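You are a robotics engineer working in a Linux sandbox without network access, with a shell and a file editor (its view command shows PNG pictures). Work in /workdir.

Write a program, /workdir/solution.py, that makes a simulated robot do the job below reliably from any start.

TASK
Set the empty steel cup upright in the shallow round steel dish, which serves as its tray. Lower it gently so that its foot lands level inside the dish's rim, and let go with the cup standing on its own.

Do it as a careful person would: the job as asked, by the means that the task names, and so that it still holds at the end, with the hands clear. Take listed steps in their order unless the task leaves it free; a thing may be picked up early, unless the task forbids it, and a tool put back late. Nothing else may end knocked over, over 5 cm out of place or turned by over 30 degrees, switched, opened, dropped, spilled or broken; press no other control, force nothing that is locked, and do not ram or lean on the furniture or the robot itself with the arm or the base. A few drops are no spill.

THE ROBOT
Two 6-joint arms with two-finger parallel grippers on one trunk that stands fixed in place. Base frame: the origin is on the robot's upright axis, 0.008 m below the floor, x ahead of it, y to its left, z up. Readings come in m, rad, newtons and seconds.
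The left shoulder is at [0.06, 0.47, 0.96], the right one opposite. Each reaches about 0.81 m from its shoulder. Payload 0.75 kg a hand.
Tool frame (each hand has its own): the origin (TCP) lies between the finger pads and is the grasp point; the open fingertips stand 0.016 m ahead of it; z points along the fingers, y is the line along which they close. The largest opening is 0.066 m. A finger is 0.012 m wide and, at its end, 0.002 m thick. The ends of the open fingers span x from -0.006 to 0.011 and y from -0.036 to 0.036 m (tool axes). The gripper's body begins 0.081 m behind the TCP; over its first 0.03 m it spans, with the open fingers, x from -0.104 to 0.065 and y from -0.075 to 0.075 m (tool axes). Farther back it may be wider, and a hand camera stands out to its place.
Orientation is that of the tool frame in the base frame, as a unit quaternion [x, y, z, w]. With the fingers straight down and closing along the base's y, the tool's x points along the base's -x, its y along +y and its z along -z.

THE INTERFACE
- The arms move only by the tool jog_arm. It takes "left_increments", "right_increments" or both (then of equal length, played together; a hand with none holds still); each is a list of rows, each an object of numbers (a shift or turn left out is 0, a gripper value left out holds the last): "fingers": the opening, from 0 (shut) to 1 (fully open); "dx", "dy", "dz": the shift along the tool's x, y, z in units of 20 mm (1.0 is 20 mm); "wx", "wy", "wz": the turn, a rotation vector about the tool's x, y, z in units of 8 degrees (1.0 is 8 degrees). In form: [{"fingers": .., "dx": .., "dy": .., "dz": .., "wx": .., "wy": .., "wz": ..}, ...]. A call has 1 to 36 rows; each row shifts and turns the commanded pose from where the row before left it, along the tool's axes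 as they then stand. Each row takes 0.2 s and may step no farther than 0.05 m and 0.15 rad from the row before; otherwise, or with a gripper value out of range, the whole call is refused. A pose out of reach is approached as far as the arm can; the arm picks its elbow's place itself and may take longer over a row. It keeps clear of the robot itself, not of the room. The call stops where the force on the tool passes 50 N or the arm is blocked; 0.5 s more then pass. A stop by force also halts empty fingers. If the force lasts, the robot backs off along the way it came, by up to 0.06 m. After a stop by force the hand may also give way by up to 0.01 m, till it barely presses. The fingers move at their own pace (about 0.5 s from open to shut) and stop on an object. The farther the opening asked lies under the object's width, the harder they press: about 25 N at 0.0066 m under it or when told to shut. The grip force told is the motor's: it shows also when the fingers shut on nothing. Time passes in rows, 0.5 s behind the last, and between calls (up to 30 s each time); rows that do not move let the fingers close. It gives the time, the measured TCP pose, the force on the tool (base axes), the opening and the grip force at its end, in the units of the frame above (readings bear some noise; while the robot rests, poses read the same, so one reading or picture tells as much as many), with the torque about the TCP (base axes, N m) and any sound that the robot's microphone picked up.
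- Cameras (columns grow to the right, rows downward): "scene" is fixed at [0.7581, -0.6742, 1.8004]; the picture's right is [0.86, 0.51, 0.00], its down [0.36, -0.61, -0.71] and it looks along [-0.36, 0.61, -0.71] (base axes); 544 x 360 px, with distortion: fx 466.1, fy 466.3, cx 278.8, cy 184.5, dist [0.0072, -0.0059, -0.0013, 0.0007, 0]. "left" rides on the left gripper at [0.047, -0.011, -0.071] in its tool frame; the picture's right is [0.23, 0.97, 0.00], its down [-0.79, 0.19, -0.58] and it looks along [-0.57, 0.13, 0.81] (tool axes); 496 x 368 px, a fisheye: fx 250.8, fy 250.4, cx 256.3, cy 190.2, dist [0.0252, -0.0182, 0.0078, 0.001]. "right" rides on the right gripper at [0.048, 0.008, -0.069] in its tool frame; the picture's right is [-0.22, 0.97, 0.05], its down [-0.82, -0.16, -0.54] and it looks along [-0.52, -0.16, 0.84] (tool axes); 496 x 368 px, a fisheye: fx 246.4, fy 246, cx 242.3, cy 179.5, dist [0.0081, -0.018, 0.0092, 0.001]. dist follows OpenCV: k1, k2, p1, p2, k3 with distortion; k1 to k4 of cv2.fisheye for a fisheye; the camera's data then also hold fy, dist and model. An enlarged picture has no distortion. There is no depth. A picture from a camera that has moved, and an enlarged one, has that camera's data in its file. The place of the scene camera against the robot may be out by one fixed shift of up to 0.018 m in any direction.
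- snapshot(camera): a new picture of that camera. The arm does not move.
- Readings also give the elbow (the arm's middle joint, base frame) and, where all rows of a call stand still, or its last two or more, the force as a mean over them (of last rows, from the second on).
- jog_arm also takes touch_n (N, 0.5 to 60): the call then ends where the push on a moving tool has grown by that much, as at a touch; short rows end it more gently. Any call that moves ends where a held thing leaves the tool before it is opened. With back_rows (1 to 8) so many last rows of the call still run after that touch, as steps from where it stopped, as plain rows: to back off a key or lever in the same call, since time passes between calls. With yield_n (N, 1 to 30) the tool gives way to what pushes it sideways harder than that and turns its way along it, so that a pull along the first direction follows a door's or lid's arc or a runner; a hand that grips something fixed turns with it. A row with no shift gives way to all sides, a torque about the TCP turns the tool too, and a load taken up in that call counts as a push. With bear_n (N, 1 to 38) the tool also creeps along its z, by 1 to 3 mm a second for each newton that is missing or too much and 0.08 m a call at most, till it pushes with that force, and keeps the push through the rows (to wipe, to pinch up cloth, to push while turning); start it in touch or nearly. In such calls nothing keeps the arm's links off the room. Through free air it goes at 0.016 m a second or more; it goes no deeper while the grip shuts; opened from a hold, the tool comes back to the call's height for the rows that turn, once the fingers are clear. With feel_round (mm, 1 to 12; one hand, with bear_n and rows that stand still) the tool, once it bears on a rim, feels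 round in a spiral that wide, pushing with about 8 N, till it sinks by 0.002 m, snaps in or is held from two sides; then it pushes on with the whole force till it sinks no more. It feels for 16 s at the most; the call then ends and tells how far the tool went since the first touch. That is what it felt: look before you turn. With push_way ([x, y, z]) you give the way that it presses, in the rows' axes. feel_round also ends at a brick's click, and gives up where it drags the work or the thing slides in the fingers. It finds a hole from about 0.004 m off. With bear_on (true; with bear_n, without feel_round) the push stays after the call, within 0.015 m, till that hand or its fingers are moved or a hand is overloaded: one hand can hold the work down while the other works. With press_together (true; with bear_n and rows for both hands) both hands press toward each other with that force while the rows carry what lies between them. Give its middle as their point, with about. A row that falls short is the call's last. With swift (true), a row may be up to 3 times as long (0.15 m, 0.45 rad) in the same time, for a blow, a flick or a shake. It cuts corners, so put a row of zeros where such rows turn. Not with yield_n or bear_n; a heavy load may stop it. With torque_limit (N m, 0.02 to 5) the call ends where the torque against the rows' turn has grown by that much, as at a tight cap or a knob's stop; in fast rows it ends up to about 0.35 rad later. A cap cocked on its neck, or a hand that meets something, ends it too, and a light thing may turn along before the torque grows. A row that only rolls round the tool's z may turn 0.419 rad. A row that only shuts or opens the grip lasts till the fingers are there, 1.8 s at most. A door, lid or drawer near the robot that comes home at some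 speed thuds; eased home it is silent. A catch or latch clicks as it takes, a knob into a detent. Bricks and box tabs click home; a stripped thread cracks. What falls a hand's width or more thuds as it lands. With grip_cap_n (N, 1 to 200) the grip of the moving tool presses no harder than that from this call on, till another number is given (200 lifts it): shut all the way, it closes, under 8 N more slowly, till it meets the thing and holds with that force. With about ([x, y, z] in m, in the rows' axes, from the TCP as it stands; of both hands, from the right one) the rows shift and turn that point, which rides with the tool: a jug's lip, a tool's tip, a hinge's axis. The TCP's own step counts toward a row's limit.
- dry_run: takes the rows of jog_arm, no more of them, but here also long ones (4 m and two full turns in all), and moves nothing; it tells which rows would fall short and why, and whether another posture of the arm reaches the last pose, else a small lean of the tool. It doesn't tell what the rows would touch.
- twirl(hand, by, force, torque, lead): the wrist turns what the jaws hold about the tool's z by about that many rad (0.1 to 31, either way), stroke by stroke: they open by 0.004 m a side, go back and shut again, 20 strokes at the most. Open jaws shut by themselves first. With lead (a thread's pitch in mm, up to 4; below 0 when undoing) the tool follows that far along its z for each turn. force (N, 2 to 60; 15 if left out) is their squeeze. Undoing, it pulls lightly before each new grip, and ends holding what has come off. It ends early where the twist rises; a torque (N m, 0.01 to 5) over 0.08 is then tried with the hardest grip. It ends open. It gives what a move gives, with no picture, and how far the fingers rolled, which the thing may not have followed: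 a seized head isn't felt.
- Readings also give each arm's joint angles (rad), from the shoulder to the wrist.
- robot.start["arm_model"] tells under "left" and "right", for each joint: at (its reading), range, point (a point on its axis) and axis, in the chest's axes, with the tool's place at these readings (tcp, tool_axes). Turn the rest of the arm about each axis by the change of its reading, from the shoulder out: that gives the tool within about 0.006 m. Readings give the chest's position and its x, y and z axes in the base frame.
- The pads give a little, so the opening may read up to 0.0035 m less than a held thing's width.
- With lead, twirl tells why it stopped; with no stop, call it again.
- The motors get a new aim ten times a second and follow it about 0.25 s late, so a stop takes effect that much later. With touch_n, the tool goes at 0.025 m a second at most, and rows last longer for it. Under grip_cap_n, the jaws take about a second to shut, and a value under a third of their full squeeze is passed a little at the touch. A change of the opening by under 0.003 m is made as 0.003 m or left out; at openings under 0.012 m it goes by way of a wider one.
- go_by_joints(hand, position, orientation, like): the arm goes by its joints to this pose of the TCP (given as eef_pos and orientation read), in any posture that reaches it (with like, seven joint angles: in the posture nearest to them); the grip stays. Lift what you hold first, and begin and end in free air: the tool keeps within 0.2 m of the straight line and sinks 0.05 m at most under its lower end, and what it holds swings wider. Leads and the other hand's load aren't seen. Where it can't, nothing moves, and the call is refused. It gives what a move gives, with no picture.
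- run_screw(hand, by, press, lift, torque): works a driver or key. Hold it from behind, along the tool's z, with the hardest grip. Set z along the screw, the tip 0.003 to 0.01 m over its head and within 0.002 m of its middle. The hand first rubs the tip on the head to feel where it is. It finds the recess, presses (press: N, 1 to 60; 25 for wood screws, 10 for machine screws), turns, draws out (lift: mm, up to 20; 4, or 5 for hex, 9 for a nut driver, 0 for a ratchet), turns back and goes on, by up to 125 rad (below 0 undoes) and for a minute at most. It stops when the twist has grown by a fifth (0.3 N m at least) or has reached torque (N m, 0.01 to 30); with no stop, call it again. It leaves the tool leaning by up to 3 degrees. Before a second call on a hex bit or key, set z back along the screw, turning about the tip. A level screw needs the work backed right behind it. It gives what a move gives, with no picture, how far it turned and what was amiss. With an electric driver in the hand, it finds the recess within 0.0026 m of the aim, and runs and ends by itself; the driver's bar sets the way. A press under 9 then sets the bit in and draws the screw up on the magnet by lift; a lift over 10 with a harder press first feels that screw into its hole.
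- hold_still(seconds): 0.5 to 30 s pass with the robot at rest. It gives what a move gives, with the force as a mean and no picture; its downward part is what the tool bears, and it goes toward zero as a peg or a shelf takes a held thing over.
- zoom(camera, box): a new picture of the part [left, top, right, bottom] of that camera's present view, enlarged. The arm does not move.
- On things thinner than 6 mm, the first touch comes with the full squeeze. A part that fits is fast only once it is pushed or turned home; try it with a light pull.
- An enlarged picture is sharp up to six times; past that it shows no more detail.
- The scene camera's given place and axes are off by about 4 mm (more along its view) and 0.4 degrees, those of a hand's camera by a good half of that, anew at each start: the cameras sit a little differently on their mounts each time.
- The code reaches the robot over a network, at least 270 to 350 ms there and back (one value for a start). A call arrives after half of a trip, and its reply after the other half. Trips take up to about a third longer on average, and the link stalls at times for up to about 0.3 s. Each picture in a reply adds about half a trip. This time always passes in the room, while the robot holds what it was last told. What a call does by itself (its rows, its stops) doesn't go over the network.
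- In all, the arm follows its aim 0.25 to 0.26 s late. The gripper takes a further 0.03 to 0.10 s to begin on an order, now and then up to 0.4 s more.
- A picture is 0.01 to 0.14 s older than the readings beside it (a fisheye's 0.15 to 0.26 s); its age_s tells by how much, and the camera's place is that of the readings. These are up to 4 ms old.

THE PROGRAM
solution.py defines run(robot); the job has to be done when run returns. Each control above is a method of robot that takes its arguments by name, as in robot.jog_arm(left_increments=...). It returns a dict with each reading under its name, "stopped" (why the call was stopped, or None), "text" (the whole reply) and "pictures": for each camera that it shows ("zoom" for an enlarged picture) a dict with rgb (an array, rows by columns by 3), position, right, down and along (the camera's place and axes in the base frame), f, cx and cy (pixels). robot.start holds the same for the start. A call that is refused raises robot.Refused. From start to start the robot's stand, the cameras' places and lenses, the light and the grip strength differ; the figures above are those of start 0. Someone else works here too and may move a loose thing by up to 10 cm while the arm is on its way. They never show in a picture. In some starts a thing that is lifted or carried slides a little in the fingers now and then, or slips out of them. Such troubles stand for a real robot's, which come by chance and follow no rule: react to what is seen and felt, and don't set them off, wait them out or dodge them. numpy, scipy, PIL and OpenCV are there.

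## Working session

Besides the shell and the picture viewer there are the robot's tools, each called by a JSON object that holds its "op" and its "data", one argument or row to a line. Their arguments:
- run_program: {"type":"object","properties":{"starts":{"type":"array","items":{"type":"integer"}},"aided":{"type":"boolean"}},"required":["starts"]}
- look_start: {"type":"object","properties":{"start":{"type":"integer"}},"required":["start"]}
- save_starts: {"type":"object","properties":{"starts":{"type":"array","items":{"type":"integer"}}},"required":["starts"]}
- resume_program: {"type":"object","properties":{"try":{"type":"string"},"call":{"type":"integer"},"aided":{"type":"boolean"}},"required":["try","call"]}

Start 0 reads:
time_s: 0.0
left_eef_pos: [0.2753, 0.0933, 1.1187]
left_orientation: [0.001, 1.0, 0.006, -0.003]
left_wrist_force: [-0.8, 0.3, -0.1]
left_moment: [-0.08, -0.01, 0.0]
left_width: 0.0659
left_finger_force: 0.0
left_joint angles: [1.052, 0.321, 0.0, 0.935, 0.0, 1.899, 1.049]
left_elbow: [0.135, 0.3389, 1.226]
right_eef_pos: [0.3119, -0.1682, 1.1189]
right_orientation: [-0.002, 1.0, -0.004, -0.003]
right_wrist_force: [-0.1, -0.1, 0.9]
right_moment: [-0.04, 0.08, 0.02]
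right_width: 0.0659
right_finger_force: 0.0
right_joint angles: [0.874, 0.15, 0.0, 1.182, 0.0, 1.822, 0.871]
right_elbow: [0.127, -0.3901, 1.248]
chest position: [-0.0, -0.0, 0.9598]
chest axes: [[1.0, 0.0, 0.0], [0.0, 1.0, 0.0], [0.0, 0.0, 1.0]]
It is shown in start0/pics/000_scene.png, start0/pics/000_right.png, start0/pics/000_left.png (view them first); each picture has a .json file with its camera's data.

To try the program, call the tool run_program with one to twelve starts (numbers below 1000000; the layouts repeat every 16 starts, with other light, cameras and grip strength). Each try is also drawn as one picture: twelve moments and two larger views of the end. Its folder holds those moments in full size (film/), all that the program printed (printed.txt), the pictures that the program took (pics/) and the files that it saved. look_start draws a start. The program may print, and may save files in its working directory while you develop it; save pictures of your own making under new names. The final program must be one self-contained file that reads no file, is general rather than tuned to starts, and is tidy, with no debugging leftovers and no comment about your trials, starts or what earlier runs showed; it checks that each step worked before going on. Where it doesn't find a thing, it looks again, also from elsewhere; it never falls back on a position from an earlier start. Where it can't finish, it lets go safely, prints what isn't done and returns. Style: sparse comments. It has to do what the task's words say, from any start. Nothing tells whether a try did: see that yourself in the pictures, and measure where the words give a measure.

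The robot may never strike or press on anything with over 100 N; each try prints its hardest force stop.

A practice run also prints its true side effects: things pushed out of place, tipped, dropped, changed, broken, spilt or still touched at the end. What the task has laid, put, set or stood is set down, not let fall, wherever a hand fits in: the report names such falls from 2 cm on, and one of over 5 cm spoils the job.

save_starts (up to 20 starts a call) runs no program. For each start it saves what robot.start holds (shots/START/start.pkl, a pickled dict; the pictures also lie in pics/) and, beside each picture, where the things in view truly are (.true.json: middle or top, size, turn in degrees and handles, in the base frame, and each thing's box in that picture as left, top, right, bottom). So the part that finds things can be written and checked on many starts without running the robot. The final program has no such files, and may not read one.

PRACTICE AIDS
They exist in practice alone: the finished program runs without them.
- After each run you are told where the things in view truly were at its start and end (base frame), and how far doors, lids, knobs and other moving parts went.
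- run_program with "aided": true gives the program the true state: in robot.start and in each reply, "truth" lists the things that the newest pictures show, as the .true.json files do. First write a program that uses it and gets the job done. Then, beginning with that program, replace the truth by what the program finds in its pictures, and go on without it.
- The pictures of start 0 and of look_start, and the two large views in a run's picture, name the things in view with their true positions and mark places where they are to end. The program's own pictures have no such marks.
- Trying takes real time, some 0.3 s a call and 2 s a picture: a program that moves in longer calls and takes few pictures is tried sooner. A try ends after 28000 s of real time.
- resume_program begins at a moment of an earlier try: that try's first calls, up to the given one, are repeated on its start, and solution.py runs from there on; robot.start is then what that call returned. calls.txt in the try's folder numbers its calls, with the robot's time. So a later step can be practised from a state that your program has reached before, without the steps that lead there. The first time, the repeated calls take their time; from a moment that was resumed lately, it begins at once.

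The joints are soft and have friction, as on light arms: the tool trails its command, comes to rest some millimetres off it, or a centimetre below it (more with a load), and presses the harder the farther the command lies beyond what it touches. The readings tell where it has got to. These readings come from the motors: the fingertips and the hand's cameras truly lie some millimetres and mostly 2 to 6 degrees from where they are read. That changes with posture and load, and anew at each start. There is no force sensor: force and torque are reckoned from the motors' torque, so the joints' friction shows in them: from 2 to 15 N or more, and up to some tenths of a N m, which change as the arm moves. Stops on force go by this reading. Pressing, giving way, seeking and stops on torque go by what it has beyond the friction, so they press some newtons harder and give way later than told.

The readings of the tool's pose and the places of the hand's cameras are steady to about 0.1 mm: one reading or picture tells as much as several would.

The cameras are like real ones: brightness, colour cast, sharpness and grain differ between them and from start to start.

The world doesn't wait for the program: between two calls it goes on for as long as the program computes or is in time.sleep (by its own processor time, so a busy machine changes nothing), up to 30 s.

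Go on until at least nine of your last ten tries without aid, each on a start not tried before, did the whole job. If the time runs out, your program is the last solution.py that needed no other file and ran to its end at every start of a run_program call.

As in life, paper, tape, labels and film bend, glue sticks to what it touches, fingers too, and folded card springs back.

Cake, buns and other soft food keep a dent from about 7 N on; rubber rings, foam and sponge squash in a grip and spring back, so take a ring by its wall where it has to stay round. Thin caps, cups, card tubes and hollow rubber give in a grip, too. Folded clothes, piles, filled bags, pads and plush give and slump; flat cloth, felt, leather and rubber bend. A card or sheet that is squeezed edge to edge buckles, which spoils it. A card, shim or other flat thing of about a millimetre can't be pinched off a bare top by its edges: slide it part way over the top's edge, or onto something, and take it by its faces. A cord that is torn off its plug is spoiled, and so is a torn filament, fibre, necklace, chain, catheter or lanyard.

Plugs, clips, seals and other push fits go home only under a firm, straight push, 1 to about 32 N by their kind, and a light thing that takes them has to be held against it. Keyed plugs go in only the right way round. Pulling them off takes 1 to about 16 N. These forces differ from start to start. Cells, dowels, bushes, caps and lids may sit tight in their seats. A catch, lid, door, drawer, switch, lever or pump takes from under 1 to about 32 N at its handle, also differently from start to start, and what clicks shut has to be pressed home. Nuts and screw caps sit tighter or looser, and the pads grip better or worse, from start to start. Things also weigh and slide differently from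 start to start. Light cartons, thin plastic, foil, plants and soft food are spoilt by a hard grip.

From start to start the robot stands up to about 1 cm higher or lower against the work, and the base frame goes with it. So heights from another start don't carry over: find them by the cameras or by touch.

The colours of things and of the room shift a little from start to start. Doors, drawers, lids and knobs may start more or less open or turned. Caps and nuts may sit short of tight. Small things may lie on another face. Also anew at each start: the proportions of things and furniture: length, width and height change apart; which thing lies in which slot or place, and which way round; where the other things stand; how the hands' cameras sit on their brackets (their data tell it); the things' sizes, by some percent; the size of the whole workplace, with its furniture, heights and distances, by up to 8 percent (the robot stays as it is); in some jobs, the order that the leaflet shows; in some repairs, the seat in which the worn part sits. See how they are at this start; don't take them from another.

```bash
cd /workdir; ls -laR . | head -50; cat start0/pics/*.json; nproc; python3 -V
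```

```text
.:
total 16
drwxr-xr-x  4 agent agent 4096 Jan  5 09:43 .
drwxr-xr-x 22 root  root  4096 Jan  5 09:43 ..
drwxr-xr-x  2 agent agent 4096 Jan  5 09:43 pics
drwxr-xr-x  3 agent agent 4096 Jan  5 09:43 start0

./pics:
total 8
drwxr-xr-x 2 agent agent 4096 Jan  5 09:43 .
drwxr-xr-x 4 agent agent 4096 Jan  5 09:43 ..

./start0:
total 12
drwxr-xr-x 3 agent agent 4096 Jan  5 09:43 .
drwxr-xr-x 4 agent agent 4096 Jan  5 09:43 ..
drwxr-xr-x 2 agent agent 4096 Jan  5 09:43 pics

./start0/pics:
total 700
drwxr-xr-x 2 agent agent   4096 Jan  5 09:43 .
drwxr-xr-x 3 agent agent   4096 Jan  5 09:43 ..
-rw-r--r-- 1 agent agent    273 Jan  1  1970 000_left.json
-rw-r--r-- 1 agent agent 206248 Jan  1  1970 000_left.png
-rw-r--r-- 1 agent agent    272 Jan  1  1970 000_right.json
-rw-r--r-- 1 agent agent 216747 Jan  1  1970 000_right.png
-rw-r--r-- 1 agent agent    277 Jan  1  1970 000_scene.json
-rw-r--r-- 1 agent agent 268674 Jan  1  1970 000_scene.png
{"position": [0.2301, 0.0838, 1.1907], "right": [-0.2311, 0.9729, 0.0103], "down": [0.7917, 0.1819, 0.5831], "along": [0.5655, 0.1429, -0.8123], "f": 250.8, "cx": 256.3, "cy": 190.2, "fy": 250.4, "dist": [0.0252, -0.0182, 0.0078, 0.001], "model": "fisheye", "age_s": 0.203}{"position": [0.2645, -0.16, 1.1888], "right": [0.2199, 0.9739, -0.0575], "down": [0.8286, -0.1552, 0.5379], "along": [0.5149, -0.1659, -0.841], "f": 246.4, "cx": 242.3, "cy": 179.5, "fy": 246.0, "dist": [0.0081, -0.018, 0.0092, 0.001], "model": "fisheye", "age_s": 0.185}{"position": [0.7581, -0.6742, 1.8004], "right": [0.8592, 0.5116, 0.0], "down": [0.3612, -0.6067, -0.7081], "along": [-0.3623, 0.6084, -0.7061], "f": 466.1, "cx": 278.8, "cy": 184.5, "fy": 466.3, "dist": [0.0072, -0.0059, -0.0013, 0.0007, 0], "model": "radial", "age_s": 0.022}2
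Python 3.13.15
```

View /workdir/start0/pics/000_scene.png

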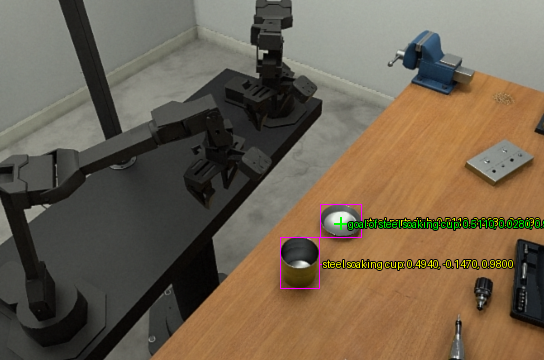

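View /workdir/start0/pics/000_right.png

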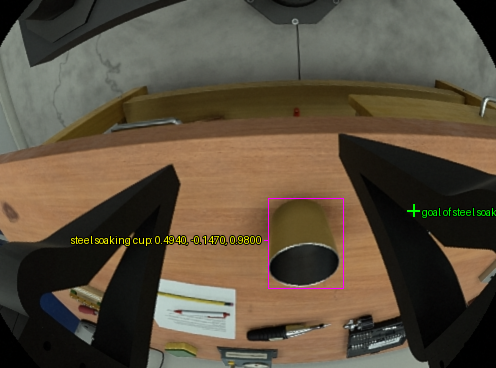

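View /workdir/start0/pics/000_left.png

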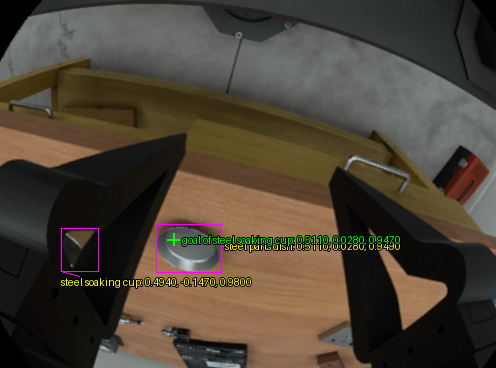

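{"op": "save_starts", "data": {
  "starts": [0,1,2,3,4,5,6,7,8,9,10,11,12,13,14,15,16,17,18,19]
}}

```text
shots/0: start.pkl, pics/000_scene.true.json, pics/000_right.true.json, pics/000_left.true.json
shots/1: start.pkl, pics/000_scene.true.json, pics/000_right.true.json, pics/000_left.true.json
shots/2: start.pkl, pics/000_scene.true.json, pics/000_right.true.json, pics/000_left.true.json
shots/3: start.pkl, pics/000_scene.true.json, pics/000_right.true.json, pics/000_left.true.json
shots/4: start.pkl, pics/000_scene.true.json, pics/000_right.true.json, pics/000_left.true.json
shots/5: start.pkl, pics/000_scene.true.json, pics/000_right.true.json, pics/000_left.true.json
shots/6: start.pkl, pics/000_scene.true.json, pics/000_right.true.json, pics/000_left.true.json
shots/7: start.pkl, pics/000_scene.true.json, pics/000_right.true.json, pics/000_left.true.json
shots/8: start.pkl, pics/000_scene.true.json, pics/000_right.true.json, pics/000_left.true.json
shots/9: start.pkl, pics/000_scene.true.json, pics/000_right.true.json, pics/000_left.true.json
shots/10: start.pkl, pics/000_scene.true.json, pics/000_right.true.json, pics/000_left.true.json
shots/11: start.pkl, pics/000_scene.true.json, pics/000_right.true.json, pics/000_left.true.json
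shots/12: start.pkl, pics/000_scene.true.json, pics/000_right.true.json, pics/000_left.true.json
shots/13: start.pkl, pics/000_scene.true.json, pics/000_right.true.json, pics/000_left.true.json
shots/14: start.pkl, pics/000_scene.true.json, pics/000_right.true.json, pics/000_left.true.json
shots/15: start.pkl, pics/000_scene.true.json, pics/000_right.true.json, pics/000_left.true.json
shots/16: start.pkl, pics/000_scene.true.json, pics/000_right.true.json, pics/000_left.true.json
shots/17: start.pkl, pics/000_scene.true.json, pics/000_right.true.json, pics/000_left.true.json
shots/18: start.pkl, pics/000_scene.true.json, pics/000_right.true.json, pics/000_left.true.json
shots/19: start.pkl, pics/000_scene.true.json, pics/000_right.true.json, pics/000_left.true.json
```

```bash
cd /workdir; ls shots/0/pics; cat shots/0/pics/*.true.json; python3 -c "
import pickle
d=pickle.load(open('shots/0/start.pkl','rb'))
for k,v in d.items():
    if k=='pictures':
        for c,p in v.items(): print(c,{a:(b if a!='rgb' else b.shape) for a,b in p.items()})
    else: print(k,repr(v))
"
python3 -c "
import json
for s in range(20):
    print(s, json.load(open(f'shots/{s}/pics/000_scene.true.json')))
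"; pip list 2>/dev/null
```

```text
000_left.json
000_left.png
000_left.true.json
000_right.json
000_right.png
000_right.true.json
000_scene.json
000_scene.png
000_scene.true.json
{"time_s": 0.0, "things": [{"name": "steel soaking cup", "centre": [0.494, -0.147, 0.98], "size": [0.081, 0.079, 0.08], "yaw": -108.0, "tilt": 0, "foot_top_z": [0.94, 1.02], "box": [61, 228, 98, 271]}, {"name": "steel parts dish", "centre": [0.511, 0.028, 0.949], "size": [0.098, 0.095, 0.018], "yaw": -83.0, "tilt": 0, "foot_top_z": [0.94, 0.958], "box": [156, 224, 221, 272]}]}{"time_s": 0.0, "things": [{"name": "steel soaking cup", "centre": [0.494, -0.147, 0.98], "size": [0.081, 0.079, 0.08], "yaw": -108.0, "tilt": 0, "foot_top_z": [0.94, 1.02], "box": [268, 198, 343, 288]}, {"name": "steel parts dish", "centre": [0.511, 0.028, 0.949], "size": [0.098, 0.095, 0.018], "yaw": -83.0, "tilt": 0, "foot_top_z": [0.94, 0.958]}]}{"time_s": 0.0, "things": [{"name": "steel soaking cup", "centre": [0.494, -0.147, 0.98], "size": [0.081, 0.079, 0.08], "yaw": -108.0, "tilt": 0, "foot_top_z": [0.94, 1.02], "box": [280, 237, 319, 288]}, {"name": "steel parts dish", "centre": [0.511, 0.028, 0.949], "size": [0.098, 0.095, 0.018], "yaw": -83.0, "tilt": 0, "foot_top_z": [0.94, 0.958], "box": [320, 204, 361, 237]}]}stopped None
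text 'time_s: 0.0\nleft_eef_pos: [0.2753, 0.0933, 1.1187]\nleft_orientation: [0.001, 1.0, 0.006, -0.003]\nleft_wrist_force: [-0.8, 0.3, -0.1]\nleft_moment: [-0.08, -0.01, 0.0]\nleft_width: 0.0659\nleft_finger_force: 0.0\nleft_joint angles: [1.052, 0.321, 0.0, 0.935, 0.0, 1.899, 1.049]\nleft_elbow: [0.135, 0.3389, 1.226]\nright_eef_pos: [0.3119, -0.1682, 1.1189]\nright_orientation: [-0.002, 1.0, -0.004, -0.003]\nright_wrist_force: [-0.1, -0.1, 0.9]\nright_moment: [-0.04, 0.08, 0.02]\nright_width: 0.0659\nright_finger_force: 0.0\nright_joint angles: [0.874, 0.15, 0.0, 1.182, 0.0, 1.822, 0.871]\nright_elbow: [0.127, -0.3901, 1.248]\nchest position: [-0.0, -0.0, 0.9598]\nchest axes: [[1.0, 0.0, 0.0], [0.0, 1.0, 0.0], [0.0, 0.0, 1.0]]'
time_s 0.0
left_eef_pos [0.2753, 0.0933, 1.1187]
left_orientation [0.001, 1.0, 0.006, -0.003]
left_wrist_force [-0.8, 0.3, -0.1]
left_moment [-0.08, -0.01, 0.0]
left_width 0.0659
left_finger_force 0.0
left_joint angles [1.052, 0.321, 0.0, 0.935, 0.0, 1.899, 1.049]
left_elbow [0.135, 0.3389, 1.226]
right_eef_pos [0.3119, -0.1682, 1.1189]
right_orientation [-0.002, 1.0, -0.004, -0.003]
right_wrist_force [-0.1, -0.1, 0.9]
right_moment [-0.04, 0.08, 0.02]
right_width 0.0659
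right_finger_force 0.0
right_joint angles [0.874, 0.15, 0.0, 1.182, 0.0, 1.822, 0.871]
right_elbow [0.127, -0.3901, 1.248]
chest position [-0.0, -0.0, 0.9598]
chest axes [[1.0, 0.0, 0.0], [0.0, 1.0, 0.0], [0.0, 0.0, 1.0]]
scene {'position': array([ 0.7581, -0.6742,  1.8004]), 'right': array([0.8592, 0.5116, 0.    ]), 'down': array([ 0.3612, -0.6067, -0.7081]), 'along': array([-0.3623,  0.6084, -0.7061]), 'f': 466.1, 'cx': 278.8, 'cy': 184.5, 'fy': 466.3, 'dist': array([ 0.0072, -0.0059, -0.0013,  0.0007,  0.    ]), 'model': 'radial', 'age_s': 0.022, 'rgb': (360, 544, 3)}
right {'position': array([ 0.2645, -0.16  ,  1.1888]), 'right': array([ 0.2199,  0.9739, -0.0575]), 'down': array([ 0.8286, -0.1552,  0.5379]), 'along': array([ 0.5149, -0.1659, -0.841 ]), 'f': 246.4, 'cx': 242.3, 'cy': 179.5, 'fy': 246.0, 'dist': array([ 0.0081, -0.018 ,  0.0092,  0.001 ]), 'model': 'fisheye', 'age_s': 0.185, 'rgb': (368, 496, 3)}
left {'position': array([0.2301, 0.0838, 1.1907]), 'right': array([-0.2311,  0.9729,  0.0103]), 'down': array([0.7917, 0.1819, 0.5831]), 'along': array([ 0.5655,  0.1429, -0.8123]), 'f': 250.8, 'cx': 256.3, 'cy': 190.2, 'fy': 250.4, 'dist': array([ 0.0252, -0.0182,  0.0078,  0.001 ]), 'model': 'fisheye', 'age_s': 0.203, 'rgb': (368, 496, 3)}
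arm_model {'left': {'at': [1.05226, 0.32184, 0.0, 0.93462, -0.0007, 1.89962, 1.04964], 'range': [[-3.05433, 3.05433], [-1.81514, 1.22173], [0.0, 0.0], [0.03491, 3.10669], [-3.05433, 3.05433], [-1.8326, 2.19911], [-3.05433, 3.05433]], 'point': [[0.06, 0.47, -0.048], [0.06, 0.47, 0.0], [0.06, 0.47, 0.0], [0.135, 0.3385, 0.2658], [0.2293, 0.1733, 0.3276], [0.2764, 0.0907, 0.3585], [0.2757, 0.0921, 0.2538]], 'axis': [[0.0, 0.0, -1.0], [0.8685, 0.4956, 0.0], [0.0, 0.0, 0.0], [0.8685, 0.4956, 0.0], [-0.4713, 0.826, -0.3092], [0.8684, 0.4958, 0.0007], [0.0066, -0.013, 0.9999]], 'slides': [False, False, False, False, False, False, False], 'tcp': [0.2752, 0.0933, 0.1588], 'tool_axes': [[-1.0, 0.0016, 0.0058], [0.0017, 0.9999, 0.0129], [-0.0058, 0.013, -0.9999]]}, 'right': {'at': [0.87476, 0.1508, 0.0, 1.18124, 0.00087, 1.82195, 0.87092], 'range': [[-3.05433, 3.05433], [-1.81514, 1.22173], [0.0, 0.0], [0.03491, 3.10669], [-3.05433, 3.05433], [-1.8326, 2.19911], [-3.05433, 3.05433]], 'point': [[0.06, -0.47, -0.0481], [0.06, -0.47, 0.0], [0.06, -0.47, 0.0], [0.1266, -0.3903, 0.2877], [0.2512, -0.2411, 0.335], [0.3135, -0.1666, 0.3586], [0.3127, -0.1675, 0.2539]], 'axis': [[0.0, 0.0, 1.0], [-0.7674, 0.6412, 0.0], [0.0, 0.0, 0.0], [-0.7674, 0.6412, 0.0], [0.623, 0.7456, 0.2365], [-0.7675, 0.6411, 0.0008], [-0.0085, -0.0089, -0.9999]], 'slides': [False, False, False, False, False, False, False], 'tcp': [0.3119, -0.1684, 0.1589], 'tool_axes': [[-1.0, -0.0031, 0.0077], [-0.0032, 1.0, -0.0089], [-0.0077, -0.0089, -0.9999]]}}
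0 {'time_s': 0.0, 'things': [{'name': 'steel soaking cup', 'centre': [0.494, -0.147, 0.98], 'size': [0.081, 0.079, 0.08], 'yaw': -108.0, 'tilt': 0, 'foot_top_z': [0.94, 1.02], 'box': [280, 237, 319, 288]}, {'name': 'steel parts dish', 'centre': [0.511, 0.028, 0.949], 'size': [0.098, 0.095, 0.018], 'yaw': -83.0, 'tilt': 0, 'foot_top_z': [0.94, 0.958], 'box': [320, 204, 361, 237]}]}
1 {'time_s': 0.0, 'things': [{'name': 'steel soaking cup', 'centre': [0.49, -0.116, 0.966], 'size': [0.078, 0.076, 0.077], 'yaw': -75.0, 'tilt': 0, 'foot_top_z': [0.928, 1.005], 'box': [361, 155, 395, 196]}, {'name': 'steel parts dish', 'centre': [0.478, 0.04, 0.937], 'size': [0.095, 0.092, 0.018], 'yaw': -104.0, 'tilt': 0, 'foot_top_z': [0.928, 0.945], 'box': [366, 130, 399, 155]}]}
2 {'time_s': 0.0, 'things': [{'name': 'steel soaking cup', 'centre': [0.371, -0.08, 0.993], 'size': [0.075, 0.073, 0.074], 'yaw': -87.0, 'tilt': 0, 'foot_top_z': [0.956, 1.03], 'box': [243, 237, 281, 287]}, {'name': 'steel parts dish', 'centre': [0.374, 0.088, 0.964], 'size': [0.09, 0.088, 0.017], 'yaw': -108.0, 'tilt': 0, 'foot_top_z': [0.956, 0.973], 'box': [315, 230, 358, 264]}, {'name': 'yellow pencil', 'centre': [0.622, -0.295, 0.96], 'size': [0.007, 0.009, 0.196], 'yaw': 10.0, 'tilt': 90, 'foot_top_z': [0.956, 0.964]}, {'name': 'router bit holder', 'centre': [0.672, 0.109, 0.973], 'size': [0.034, 0.034, 0.031], 'yaw': -30.0, 'tilt': 90, 'foot_top_z': [0.956, 0.99], 'box': [414, 349, 435, 373]}]}
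3 {'time_s': 0.0, 'things': [{'name': 'steel soaking cup', 'centre': [0.393, -0.066, 0.868], 'size': [0.076, 0.074, 0.075], 'yaw': -69.0, 'tilt': 0, 'foot_top_z': [0.831, 0.906], 'box': [174, 267, 232, 333]}, {'name': 'steel parts dish', 'centre': [0.384, 0.083, 0.84], 'size': [0.092, 0.09, 0.017], 'yaw': -87.0, 'tilt': 0, 'foot_top_z': [0.831, 0.848], 'box': [270, 248, 329, 303]}, {'name': 'precautions leaflet', 'centre': [0.581, 0.218, 0.843], 'corners': [[0.617, 0.173, 0.853], [0.606, 0.269, 0.854], [0.545, 0.262, 0.831], [0.556, 0.166, 0.831]], 'top_z': 0.855, 'own_corners': [[0.617, 0.173, 0.853], [0.606, 0.269, 0.854], [0.545, 0.262, 0.831], [0.556, 0.166, 0.831]], 'lies_open': 0.99, 'box': [394, 343, 481, 383]}, {'name': 'router bit holder', 'centre': [0.649, 0.132, 0.848], 'size': [0.03, 0.03, 0.027], 'yaw': -70.0, 'tilt': 99, 'foot_top_z': [0.831, 0.864]}, {'name': 'round-over router bit', 'centre': [0.656, 0.113, 0.844], 'size': [0.023, 0.023, 0.053], 'yaw': -70.0, 'tilt': 99, 'foot_top_z': [0.829, 0.86]}, {'name': 'case lid', 'centre': [0.666, 0.26, 0.837], 'handles': [[0.615, 0.302, 0.849]], 'moves': 'turns', 'axis': [-0.02, -1.0, 0.0], 'pivot': [0.728, 0.253, 0.851], 'now': 180.0, 'shut_open': [0.0, 180.0], 'box': [480, 368, 540, 382]}, {'name': 'yellow pencil', 'centre': [0.609, -0.26, 0.834], 'size': [0.007, 0.008, 0.173], 'yaw': 47.0, 'tilt': 90, 'foot_top_z': [0.831, 0.838]}, {'name': 'red click pen', 'centre': [0.668, -0.248, 0.838], 'size': [0.013, 0.009, 0.116], 'yaw': 173.0, 'tilt': 90, 'foot_top_z': [0.831, 0.844]}, {'name': 'screwdriver chuck', 'centre': [0.689, -0.006, 0.848], 'moves': 'turns', 'axis': [-0.37, 0.93, 0.0], 'pivot': [0.686, 0.001, 0.848], 'now': -0.0, 'shut_open': [0.0, 360.0]}, {'name': 'tapped steel plate', 'centre': [0.608, 0.494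, 0.84], 'size': [0.149, 0.084, 0.018], 'yaw': -50.0, 'tilt': 0, 'foot_top_z': [0.831, 0.849]}, {'name': 'sheet of notes', 'centre': [0.686, -0.275, 0.831], 'corners': [[0.822, -0.183, 0.831], [0.563, -0.167, 0.831], [0.551, -0.367, 0.831], [0.809, -0.384, 0.831]], 'top_z': 0.832, 'own_corners': [[0.563, -0.167, 0.831], [0.551, -0.367, 0.831], [0.809, -0.384, 0.831], [0.822, -0.183, 0.831]], 'lies_open': 1.0}]}
4 {'time_s': 0.0, 'things': [{'name': 'steel soaking cup', 'centre': [0.449, 0.437, 0.996], 'size': [0.075, 0.073, 0.074], 'yaw': -93.0, 'tilt': 0, 'foot_top_z': [0.959, 1.033], 'box': [283, 225, 317, 269]}, {'name': 'steel parts dish', 'centre': [0.418, 0.609, 0.968], 'size': [0.091, 0.089, 0.017], 'yaw': -100.0, 'tilt': 0, 'foot_top_z': [0.959, 0.976], 'box': [353, 256, 393, 291]}, {'name': 'log card', 'centre': [0.645, -0.278, 0.959], 'size': [0.135, 0.081, 0.0], 'yaw': -81.0, 'tilt': 0, 'foot_top_z': [0.959, 0.96], 'box': [-6, 191, 55, 224]}]}
5 {'time_s': 0.0, 'things': [{'name': 'steel soaking cup', 'centre': [0.485, -0.02, 1.008], 'size': [0.076, 0.074, 0.075], 'yaw': -76.0, 'tilt': 0, 'foot_top_z': [0.97, 1.046], 'box': [236, 238, 295, 317]}, {'name': 'steel parts dish', 'centre': [0.511, 0.152, 0.979], 'size': [0.092, 0.09, 0.017], 'yaw': -88.0, 'tilt': 0, 'foot_top_z': [0.97, 0.988], 'box': [332, 225, 394, 270]}]}
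6 {'time_s': 0.0, 'things': [{'name': 'steel soaking cup', 'centre': [0.551, -0.133, 1.01], 'size': [0.08, 0.078, 0.079], 'yaw': -111.0, 'tilt': 0, 'foot_top_z': [0.971, 1.05], 'box': [321, 220, 368, 279]}, {'name': 'steel parts dish', 'centre': [0.572, 0.047, 0.98], 'size': [0.097, 0.094, 0.018], 'yaw': -78.0, 'tilt': 0, 'foot_top_z': [0.971, 0.989], 'box': [410, 237, 463, 278]}, {'name': 'long ground wire', 'centre': [0.633, -0.712, 0.973], 'size': [0.004, 0.004, 0.108], 'yaw': -179.0, 'tilt': 90, 'foot_top_z': [0.971, 0.975], 'box': [-7, 317, 11, 362]}, {'name': 'medium ground wire', 'centre': [0.645, -0.681, 0.973], 'size': [0.004, 0.004, 0.092], 'yaw': 177.0, 'tilt': 90, 'foot_top_z': [0.971, 0.975], 'box': [14, 325, 30, 362]}, {'name': 'short ground wire', 'centre': [0.656, -0.65, 0.973], 'size': [0.004, 0.004, 0.075], 'yaw': 174.0, 'tilt': 90, 'foot_top_z': [0.971, 0.975], 'box': [34, 332, 47, 362]}]}
7 {'time_s': 0.0, 'things': [{'name': 'steel soaking cup', 'centre': [0.4, -0.107, 0.88], 'size': [0.068, 0.066, 0.067], 'yaw': -84.0, 'tilt': 0, 'foot_top_z': [0.847, 0.913], 'box': [152, 193, 201, 251]}, {'name': 'steel parts dish', 'centre': [0.383, 0.053, 0.854], 'size': [0.082, 0.08, 0.015], 'yaw': -89.0, 'tilt': 0, 'foot_top_z': [0.847, 0.862], 'box': [219, 272, 276, 324]}, {'name': 'five millimeter flat bit', 'centre': [0.483, -0.251, 0.85], 'size': [0.006, 0.007, 0.024], 'yaw': -76.0, 'tilt': 90, 'foot_top_z': [0.847, 0.853], 'box': [89, 198, 99, 208]}, {'name': 'router bit holder', 'centre': [0.622, 0.021, 0.862], 'size': [0.03, 0.03, 0.027], 'yaw': -10.0, 'tilt': 90, 'foot_top_z': [0.847, 0.877]}, {'name': 'round-over router bit', 'centre': [0.643, 0.018, 0.862], 'size': [0.023, 0.023, 0.054], 'yaw': -10.0, 'tilt': 90, 'foot_top_z': [0.85, 0.873]}, {'name':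 'yellow pencil', 'centre': [0.634, -0.285, 0.85], 'size': [0.007, 0.008, 0.175], 'yaw': 40.0, 'tilt': 90, 'foot_top_z': [0.847, 0.853], 'box': [-8, 215, 17, 275]}]}
8 {'time_s': 0.0, 'things': [{'name': 'steel soaking cup', 'centre': [0.348, -0.113, 0.966], 'size': [0.08, 0.078, 0.079], 'yaw': -73.0, 'tilt': 0, 'foot_top_z': [0.926, 1.006], 'box': [232, 263, 287, 331]}, {'name': 'steel parts dish', 'centre': [0.336, 0.049, 0.936], 'size': [0.097, 0.095, 0.018], 'yaw': -108.0, 'tilt': 0, 'foot_top_z': [0.926, 0.945], 'box': [302, 219, 359, 269]}, {'name': 'yellow pencil', 'centre': [0.57, -0.342, 0.93], 'size': [0.007, 0.008, 0.191], 'yaw': 12.0, 'tilt': 90, 'foot_top_z': [0.927, 0.934]}, {'name': 'router bit holder', 'centre': [0.601, -0.025, 0.943], 'size': [0.033, 0.033, 0.03], 'yaw': -52.0, 'tilt': 90, 'foot_top_z': [0.926, 0.959]}, {'name': 'knurled collet nut', 'centre': [0.613, -0.04, 0.943], 'handles': [[0.613, -0.04, 0.943]], 'moves': 'turns', 'axis': [0.62, -0.79, 0.0], 'pivot': [0.613, -0.04, 0.943], 'now': 0.0, 'shut_open': [0.0, 180.0]}, {'name': 'round-over router bit', 'centre': [0.616, -0.043, 0.943], 'size': [0.025, 0.025, 0.059], 'yaw': -52.0, 'tilt': 90, 'foot_top_z': [0.93, 0.955]}, {'name': 'red click pen', 'centre': [0.635, -0.333, 0.934], 'size': [0.014, 0.01, 0.128], 'yaw': 167.0, 'tilt': 90, 'foot_top_z': [0.927, 0.941]}, {'name': 'screwdriver chuck', 'centre': [0.678, -0.068, 0.945], 'moves': 'turns', 'axis': [-0.3, 0.95, 0.0], 'pivot': [0.675, -0.061, 0.945], 'now': -0.0, 'shut_open': [0.0, 360.0]}, {'name': 'torque setting sleeve', 'centre': [0.693, -0.114, 0.945], 'handles': [[0.693, -0.116, 0.945]], 'moves': 'turns', 'axis': [-0.3, 0.95, 0.0], 'pivot': [0.692, -0.112, 0.945], 'now': 0.0, 'shut_open': [0.0, 1800.0]}, {'name': 'sheet of notes',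 'centre': [0.653, -0.365, 0.927], 'corners': [[0.81, -0.275, 0.927], [0.527, -0.236, 0.927], [0.496, -0.456, 0.927], [0.78, -0.494, 0.927]], 'top_z': 0.927, 'own_corners': [[0.527, -0.236, 0.927], [0.496, -0.456, 0.927], [0.78, -0.494, 0.927], [0.81, -0.275, 0.927]], 'lies_open': 1.0}, {'name': 'torque screwdriver', 'centre': [0.714, -0.182, 0.945], 'size': [0.037, 0.037, 0.101], 'yaw': 108.0, 'tilt': 90, 'foot_top_z': [0.926, 0.963]}]}
9 {'time_s': 0.0, 'things': [{'name': 'steel soaking cup', 'centre': [0.508, -0.204, 0.999], 'size': [0.078, 0.076, 0.077], 'yaw': -101.0, 'tilt': 0, 'foot_top_z': [0.961, 1.038], 'box': [89, 182, 131, 230]}, {'name': 'steel parts dish', 'centre': [0.522, -0.023, 0.97], 'size': [0.094, 0.092, 0.018], 'yaw': -109.0, 'tilt': 0, 'foot_top_z': [0.961, 0.978], 'box': [120, 243, 170, 278]}, {'name': 'bench vise screw bar', 'centre': [0.38, 0.748, 1.01], 'handles': [[0.378, 0.748, 1.01]], 'moves': 'turns', 'axis': [1.0, -0.07, 0.0], 'pivot': [0.397, 0.746, 1.01], 'now': -0.0, 'shut_open': [0.0, -200.0]}, {'name': 'bench vise jaw', 'centre': [0.474, 0.741, 1.027], 'moves': 'slides', 'axis': [-1.0, 0.07, 0.0], 'now': 0.0, 'shut_open': [0.0, 0.086]}]}
10 {'time_s': 0.0, 'things': [{'name': 'steel soaking cup', 'centre': [0.384, -0.154, 0.896], 'size': [0.074, 0.072, 0.073], 'yaw': -100.0, 'tilt': 0, 'foot_top_z': [0.86, 0.933], 'box': [179, 223, 237, 301]}, {'name': 'steel parts dish', 'centre': [0.405, -0.016, 0.868], 'size': [0.089, 0.087, 0.017], 'yaw': -90.0, 'tilt': 0, 'foot_top_z': [0.86, 0.877], 'box': [280, 266, 351, 320]}, {'name': 'router bit holder', 'centre': [0.633, -0.104, 0.877], 'size': [0.031, 0.031, 0.028], 'yaw': -33.0, 'tilt': 99, 'foot_top_z': [0.86, 0.895]}, {'name': 'yellow pencil', 'centre': [0.584, -0.393, 0.863], 'size':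 [0.007, 0.008, 0.179], 'yaw': 21.0, 'tilt': 90, 'foot_top_z': [0.86, 0.867]}, {'name': 'round-over router bit', 'centre': [0.652, -0.116, 0.874], 'size': [0.024, 0.023, 0.055], 'yaw': -33.0, 'tilt': 99, 'foot_top_z': [0.858, 0.89]}, {'name': 'red click pen', 'centre': [0.645, -0.392, 0.867], 'size': [0.013, 0.01, 0.12], 'yaw': 164.0, 'tilt': 90, 'foot_top_z': [0.86, 0.873]}, {'name': 'sheet of notes', 'centre': [0.659, -0.423, 0.86], 'corners': [[0.814, -0.353, 0.86], [0.553, -0.291, 0.86], [0.505, -0.493, 0.86], [0.766, -0.555, 0.86]], 'top_z': 0.861, 'own_corners': [[0.553, -0.291, 0.86], [0.505, -0.493, 0.86], [0.766, -0.555, 0.86], [0.814, -0.353, 0.86]], 'lies_open': 1.0}, {'name': 'screwdriver chuck', 'centre': [0.709, -0.149, 0.877], 'moves': 'turns', 'axis': [-0.21, 0.98, 0.0], 'pivot': [0.708, -0.141, 0.877], 'now': 0.0, 'shut_open': [0.0, 360.0]}]}
11 {'time_s': 0.0, 'things': [{'name': 'steel soaking cup', 'centre': [0.358, -0.131, 0.876], 'size': [0.069, 0.067, 0.068], 'yaw': -78.0, 'tilt': 0, 'foot_top_z': [0.842, 0.91], 'box': [183, 234, 238, 307]}, {'name': 'steel parts dish', 'centre': [0.341, 0.025, 0.85], 'size': [0.083, 0.081, 0.016], 'yaw': -98.0, 'tilt': 0, 'foot_top_z': [0.842, 0.858], 'box': [299, 252, 361, 299]}, {'name': 'round-over router bit', 'centre': [0.606, -0.025, 0.856], 'size': [0.023, 0.023, 0.053], 'yaw': -118.0, 'tilt': 99, 'foot_top_z': [0.84, 0.871]}, {'name': 'knurled collet nut', 'centre': [0.608, -0.022, 0.857], 'handles': [[0.608, -0.022, 0.857]], 'moves': 'turns', 'axis': [-0.47, -0.87, -0.16], 'pivot': [0.608, -0.022, 0.857], 'now': 0.0, 'shut_open': [0.0, 180.0]}, {'name': 'router bit holder', 'centre': [0.616, -0.007, 0.859], 'size': [0.03, 0.03, 0.027], 'yaw': -118.0, 'tilt': 99, 'foot_top_z': [0.842, 0.876]}, {'name': 'yellow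 pencil', 'centre': [0.59, -0.301, 0.846], 'size': [0.007, 0.008, 0.173], 'yaw': 51.0, 'tilt': 90, 'foot_top_z': [0.843, 0.849]}, {'name': 'precautions leaflet', 'centre': [0.651, 0.208, 0.86], 'corners': [[0.708, 0.196, 0.854], [0.683, 0.256, 0.854], [0.594, 0.22, 0.865], [0.619, 0.159, 0.864]], 'top_z': 0.865, 'own_corners': [[0.619, 0.159, 0.864], [0.708, 0.196, 0.854], [0.683, 0.256, 0.854], [0.594, 0.22, 0.865]], 'lies_open': 1.0}, {'name': 'screwdriver chuck', 'centre': [0.662, -0.045, 0.859], 'moves': 'turns', 'axis': [-0.4, 0.92, 0.0], 'pivot': [0.659, -0.038, 0.859], 'now': -0.0, 'shut_open': [0.0, 360.0]}]}
12 {'time_s': 0.0, 'things': [{'name': 'steel soaking cup', 'centre': [0.352, -0.166, 0.895], 'size': [0.069, 0.067, 0.068], 'yaw': -78.0, 'tilt': 0, 'foot_top_z': [0.861, 0.929], 'box': [312, 236, 355, 292]}, {'name': 'steel parts dish', 'centre': [0.353, -0.009, 0.869], 'size': [0.083, 0.081, 0.016], 'yaw': -105.0, 'tilt': 0, 'foot_top_z': [0.861, 0.876], 'box': [239, 217, 284, 250]}, {'name': 'router bit holder', 'centre': [0.597, -0.012, 0.878], 'size': [0.031, 0.031, 0.028], 'yaw': -16.0, 'tilt': 99, 'foot_top_z': [0.861, 0.895], 'box': [326, 163, 345, 179]}, {'name': 'yellow pencil', 'centre': [0.578, -0.371, 0.864], 'size': [0.007, 0.008, 0.178], 'yaw': 22.0, 'tilt': 90, 'foot_top_z': [0.861, 0.868], 'box': [452, 230, 470, 242]}, {'name': 'round-over router bit', 'centre': [0.618, -0.018, 0.875], 'size': [0.023, 0.023, 0.055], 'yaw': -16.0, 'tilt': 99, 'foot_top_z': [0.859, 0.891], 'box': [344, 162, 352, 173]}, {'name': 'red click pen', 'centre': [0.639, -0.364, 0.868], 'size': [0.013, 0.01, 0.12], 'yaw': 166.0, 'tilt': 90, 'foot_top_z': [0.861, 0.874], 'box': [472, 219, 484, 228]}, {'name': 'sheet of notes', 'centre': [0.656, -0.393, 0.861], 'corners':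 [[0.802, -0.309, 0.861], [0.538, -0.272, 0.861], [0.509, -0.478, 0.861], [0.774, -0.514, 0.861]], 'top_z': 0.862, 'own_corners': [[0.538, -0.272, 0.861], [0.509, -0.478, 0.861], [0.774, -0.514, 0.861], [0.802, -0.309, 0.861]], 'lies_open': 1.0, 'box': [436, 205, 486, 257]}]}
13 {'time_s': 0.0, 'things': [{'name': 'steel soaking cup', 'centre': [0.39, -0.101, 0.858], 'size': [0.073, 0.071, 0.072], 'yaw': -95.0, 'tilt': 0, 'foot_top_z': [0.822, 0.894], 'box': [249, 264, 306, 338]}, {'name': 'steel parts dish', 'centre': [0.354, 0.042, 0.83], 'size': [0.088, 0.086, 0.017], 'yaw': -66.0, 'tilt': 0, 'foot_top_z': [0.822, 0.839], 'box': [297, 222, 353, 267]}, {'name': 'yellow pencil', 'centre': [0.604, -0.269, 0.826], 'size': [0.006, 0.007, 0.171], 'yaw': 58.0, 'tilt': 90, 'foot_top_z': [0.822, 0.829]}, {'name': 'round-over router bit', 'centre': [0.66, 0.063, 0.835], 'size': [0.023, 0.022, 0.052], 'yaw': -107.0, 'tilt': 99, 'foot_top_z': [0.82, 0.851], 'box': [506, 363, 523, 369]}, {'name': 'knurled collet nut', 'centre': [0.661, 0.067, 0.836], 'handles': [[0.661, 0.067, 0.836]], 'moves': 'turns', 'axis': [-0.29, -0.94, -0.16], 'pivot': [0.661, 0.067, 0.836], 'now': 0.0, 'shut_open': [0.0, 180.0], 'box': [514, 357, 532, 369]}, {'name': 'red click pen', 'centre': [0.661, -0.255, 0.829], 'size': [0.013, 0.009, 0.115], 'yaw': 175.0, 'tilt': 90, 'foot_top_z': [0.822, 0.835]}]}
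14 {'time_s': 0.0, 'things': [{'name': 'steel soaking cup', 'centre': [0.372, -0.156, 0.888], 'size': [0.075, 0.073, 0.074], 'yaw': -83.0, 'tilt': 0, 'foot_top_z': [0.851, 0.925], 'box': [164, 203, 218, 272]}, {'name': 'steel parts dish', 'centre': [0.389, -0.019, 0.86], 'size': [0.09, 0.088, 0.017], 'yaw': -101.0, 'tilt': 0, 'foot_top_z': [0.851, 0.868], 'box': [236, 268, 301, 326]}, {'name': 'router bit holder', 'centre': [0.616, -0.046, 0.866], 'size': [0.03, 0.03, 0.027], 'yaw': -78.0, 'tilt': 90, 'foot_top_z': [0.851, 0.881]}, {'name': 'knurled collet nut', 'centre': [0.62, -0.063, 0.866], 'handles': [[0.62, -0.063, 0.866]], 'moves': 'turns', 'axis': [0.21, -0.98, -0.01], 'pivot': [0.62, -0.063, 0.866], 'now': 0.0, 'shut_open': [0.0, 180.0]}, {'name': 'round-over router bit', 'centre': [0.621, -0.067, 0.866], 'size': [0.023, 0.023, 0.054], 'yaw': -78.0, 'tilt': 90, 'foot_top_z': [0.855, 0.878]}, {'name': 'yellow pencil', 'centre': [0.593, -0.362, 0.855], 'size': [0.007, 0.008, 0.175], 'yaw': 33.0, 'tilt': 90, 'foot_top_z': [0.852, 0.858], 'box': [-24, 288, 25, 340]}, {'name': 'pen button', 'centre': [0.648, -0.292, 0.856], 'moves': 'slides', 'axis': [0.08, -1.0, 0.0], 'now': -0.0, 'shut_open': [0.0, 0.005], 'box': [-16, 356, -8, 362]}]}
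15 {'time_s': 0.0, 'things': [{'name': 'steel soaking cup', 'centre': [0.368, -0.196, 0.99], 'size': [0.083, 0.081, 0.082], 'yaw': -73.0, 'tilt': 0, 'foot_top_z': [0.949, 1.031], 'box': [76, 216, 132, 274]}, {'name': 'steel parts dish', 'centre': [0.387, -0.022, 0.958], 'size': [0.1, 0.098, 0.019], 'yaw': -81.0, 'tilt': 0, 'foot_top_z': [0.949, 0.968], 'box': [174, 235, 227, 282]}, {'name': 'large flange bolt', 'centre': [0.643, 0.431, 0.968], 'size': [0.015, 0.015, 0.017], 'yaw': -125.0, 'tilt': 0, 'foot_top_z': [0.96, 0.976]}, {'name': 'bench vise jaw', 'centre': [0.3, 0.74, 1.014], 'moves': 'slides', 'axis': [-1.0, 0.03, 0.0], 'now': 0.0, 'shut_open': [0.0, 0.085]}, {'name': 'tapped steel plate', 'centre': [0.677, 0.454, 0.959], 'size': [0.17, 0.096, 0.02], 'yaw': -125.0, 'tilt': 0, 'foot_top_z': [0.949, 0.969], 'box': [453, 351, 480, 362]}, {'name': 'small flange bolt', 'centre': [0.687, 0.494, 0.968], 'size': [0.013, 0.013, 0.014], 'yaw': -125.0, 'tilt': 0, 'foot_top_z': [0.961, 0.975]}, {'name': 'bench vise screw bar', 'centre': [0.206, 0.743, 0.998], 'handles': [[0.205, 0.743, 0.998]], 'moves': 'turns', 'axis': [1.0, -0.03, 0.0], 'pivot': [0.224, 0.742, 0.998], 'now': 0.0, 'shut_open': [0.0, -200.0]}, {'name': 'thirteen millimeter drive socket', 'centre': [0.716, 0.644, 0.971], 'size': [0.02, 0.02, 0.027], 'yaw': -92.0, 'tilt': 0, 'foot_top_z': [0.957, 0.984]}, {'name': 'left bench drawer', 'centre': [0.52, 0.298, 0.775], 'handles': [[0.258, 0.307, 0.805]], 'moves': 'slides', 'axis': [-1.0, 0.03, 0.0], 'now': 0.0317, 'shut_open': [0.0, 0.405]}, {'name': 'eleven millimeter drive socket', 'centre': [0.717, 0.673, 0.971], 'size': [0.017, 0.017, 0.027], 'yaw': -92.0, 'tilt': 0, 'foot_top_z': [0.957, 0.984]}, {'name': 'yellow pencil', 'centre': [0.602, -0.425, 0.953],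 'size': [0.007, 0.009, 0.198], 'yaw': 7.0, 'tilt': 90, 'foot_top_z': [0.949, 0.957]}, {'name': 'ten millimeter drive socket', 'centre': [0.718, 0.701, 0.971], 'size': [0.016, 0.016, 0.027], 'yaw': -92.0, 'tilt': 0, 'foot_top_z': [0.957, 0.984]}, {'name': 'socket tray', 'centre': [0.718, 0.716, 0.957], 'size': [0.181, 0.043, 0.017], 'yaw': -92.0, 'tilt': 0, 'foot_top_z': [0.949, 0.966]}, {'name': 'eight millimeter drive socket', 'centre': [0.719, 0.73, 0.971], 'size': [0.013, 0.013, 0.027], 'yaw': -92.0, 'tilt': 0, 'foot_top_z': [0.957, 0.984]}]}
16 {'time_s': 0.0, 'things': [{'name': 'steel soaking cup', 'centre': [0.494, -0.147, 0.98], 'size': [0.081, 0.079, 0.08], 'yaw': -108.0, 'tilt': 0, 'foot_top_z': [0.94, 1.02], 'box': [304, 208, 350, 267]}, {'name': 'steel parts dish', 'centre': [0.511, 0.028, 0.949], 'size': [0.098, 0.095, 0.018], 'yaw': -83.0, 'tilt': 0, 'foot_top_z': [0.94, 0.958], 'box': [394, 240, 450, 282]}, {'name': 'long ground wire', 'centre': [0.589, -0.703, 0.942], 'size': [0.004, 0.004, 0.104], 'yaw': -178.0, 'tilt': 90, 'foot_top_z': [0.94, 0.944], 'box': [-2, 252, 26, 297]}, {'name': 'medium ground wire', 'centre': [0.599, -0.672, 0.942], 'size': [0.004, 0.004, 0.088], 'yaw': 179.0, 'tilt': 90, 'foot_top_z': [0.94, 0.944], 'box': [13, 261, 40, 300]}, {'name': 'short ground wire', 'centre': [0.61, -0.642, 0.942], 'size': [0.004, 0.004, 0.072], 'yaw': 175.0, 'tilt': 90, 'foot_top_z': [0.94, 0.944], 'box': [29, 269, 53, 301]}, {'name': 'log card', 'centre': [0.612, -0.855, 0.94], 'size': [0.131, 0.079, 0.0], 'yaw': -87.0, 'tilt': 0, 'foot_top_z': [0.94, 0.94]}]}
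17 {'time_s': 0.0, 'things': [{'name': 'steel soaking cup', 'centre': [0.49, -0.116, 0.966], 'size': [0.078, 0.076, 0.077], 'yaw': -75.0, 'tilt': 0, 'foot_top_z': [0.928, 1.005], 'box': [176, 190, 232, 259]}, {'name': 'steel parts dish', 'centre': [0.478, 0.04, 0.937], 'size': [0.095, 0.092, 0.018], 'yaw': -104.0, 'tilt': 0, 'foot_top_z': [0.928, 0.945], 'box': [244, 272, 313, 334]}]}
18 {'time_s': 0.0, 'things': [{'name': 'steel soaking cup', 'centre': [0.371, -0.079, 0.993], 'size': [0.075, 0.073, 0.074], 'yaw': -87.0, 'tilt': 0, 'foot_top_z': [0.956, 1.03], 'box': [160, 206, 213, 274]}, {'name': 'steel parts dish', 'centre': [0.374, 0.088, 0.964], 'size': [0.09, 0.088, 0.017], 'yaw': -108.0, 'tilt': 0, 'foot_top_z': [0.956, 0.973], 'box': [245, 280, 312, 337]}, {'name': 'router bit holder', 'centre': [0.672, 0.109, 0.973], 'size': [0.034, 0.034, 0.031], 'yaw': -30.0, 'tilt': 90, 'foot_top_z': [0.956, 0.99]}, {'name': 'yellow pencil', 'centre': [0.623, -0.295, 0.96], 'size': [0.007, 0.009, 0.196], 'yaw': 10.0, 'tilt': 90, 'foot_top_z': [0.956, 0.964]}]}
19 {'time_s': 0.0, 'things': [{'name': 'steel soaking cup', 'centre': [0.393, -0.066, 0.868], 'size': [0.076, 0.074, 0.075], 'yaw': -69.0, 'tilt': 0, 'foot_top_z': [0.831, 0.906], 'box': [300, 246, 364, 330]}, {'name': 'steel parts dish', 'centre': [0.384, 0.082, 0.84], 'size': [0.092, 0.09, 0.017], 'yaw': -87.0, 'tilt': 0, 'foot_top_z': [0.831, 0.848], 'box': [345, 218, 407, 263]}, {'name': 'precautions leaflet', 'centre': [0.581, 0.217, 0.843], 'corners': [[0.617, 0.173, 0.853], [0.606, 0.269, 0.854], [0.545, 0.262, 0.831], [0.556, 0.166, 0.831]], 'top_z': 0.855, 'own_corners': [[0.617, 0.173, 0.853], [0.606, 0.269, 0.854], [0.545, 0.262, 0.831], [0.556, 0.166, 0.831]], 'lies_open': 0.99, 'box': [505, 224, 559, 264]},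 {'name': 'yellow pencil', 'centre': [0.609, -0.26, 0.834], 'size': [0.007, 0.008, 0.173], 'yaw': 47.0, 'tilt': 90, 'foot_top_z': [0.831, 0.838]}, {'name': 'router bit holder', 'centre': [0.649, 0.132, 0.848], 'size': [0.03, 0.03, 0.027], 'yaw': -70.0, 'tilt': 99, 'foot_top_z': [0.831, 0.864], 'box': [558, 279, 569, 307]}, {'name': 'knurled collet nut', 'centre': [0.655, 0.116, 0.845], 'handles': [[0.655, 0.116, 0.845]], 'moves': 'turns', 'axis': [0.34, -0.93, -0.16], 'pivot': [0.655, 0.116, 0.845], 'now': 0.0, 'shut_open': [0.0, 180.0], 'box': [563, 298, 568, 310]}, {'name': 'round-over router bit', 'centre': [0.656, 0.112, 0.844], 'size': [0.023, 0.023, 0.053], 'yaw': -70.0, 'tilt': 99, 'foot_top_z': [0.829, 0.86]}, {'name': 'red click pen', 'centre': [0.668, -0.248, 0.838], 'size': [0.013, 0.009, 0.116], 'yaw': 173.0, 'tilt': 90, 'foot_top_z': [0.831, 0.844]}, {'name': 'case lid', 'centre': [0.666, 0.26, 0.837], 'handles': [[0.615, 0.302, 0.849]], 'moves': 'turns', 'axis': [-0.02, -1.0, 0.0], 'pivot': [0.728, 0.252, 0.851], 'now': 180.0, 'shut_open': [0.0, 180.0], 'box': [545, 212, 569, 283]}, {'name': 'screwdriver chuck', 'centre': [0.689, -0.006, 0.848], 'moves': 'turns', 'axis': [-0.37, 0.93, 0.0], 'pivot': [0.686, 0.001, 0.848], 'now': -0.0, 'shut_open': [0.0, 360.0]}, {'name': 'torque setting sleeve', 'centre': [0.705, -0.047, 0.848], 'handles': [[0.706, -0.048, 0.848]], 'moves': 'turns', 'axis': [-0.37, 0.93, 0.0], 'pivot': [0.704, -0.045, 0.848], 'now': 0.0, 'shut_open': [0.0, 1800.0]}, {'name': 'sheet of notes', 'centre': [0.686, -0.276, 0.831], 'corners': [[0.822, -0.184, 0.831], [0.563, -0.167, 0.831], [0.55, -0.367, 0.831], [0.809, -0.384, 0.831]], 'top_z': 0.832, 'own_corners': [[0.563, -0.167, 0.831], [0.55, -0.367, 0.831], [0.809, -0.384, 0.831], [0.822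, -0.184, 0.831]], 'lies_open': 1.0}, {'name': 'torque screwdriver', 'centre': [0.729, -0.106, 0.848], 'size': [0.033, 0.033, 0.091], 'yaw': 112.0, 'tilt': 90, 'foot_top_z': [0.831, 0.864]}]}
```

```bash
cd /workdir; mkdir -p v; python3 -c "
import cv2,numpy as np
for cam in ['scene','left','right']:
  for k in range(2):
    ims=[cv2.imread(f'shots/{s}/pics/000_{cam}.png') for s in range(k*9,k*9+9)]
    for i,im in enumerate(ims): cv2.putText(im,str(k*9+i),(5,20),0,0.7,(0,255,0),2)
    cv2.imwrite(f'v/m_{cam}{k}.png',np.vstack([np.hstack(ims[i*3:i*3+3]) for i in range(3)]))
"
```

```text
(no output)
```

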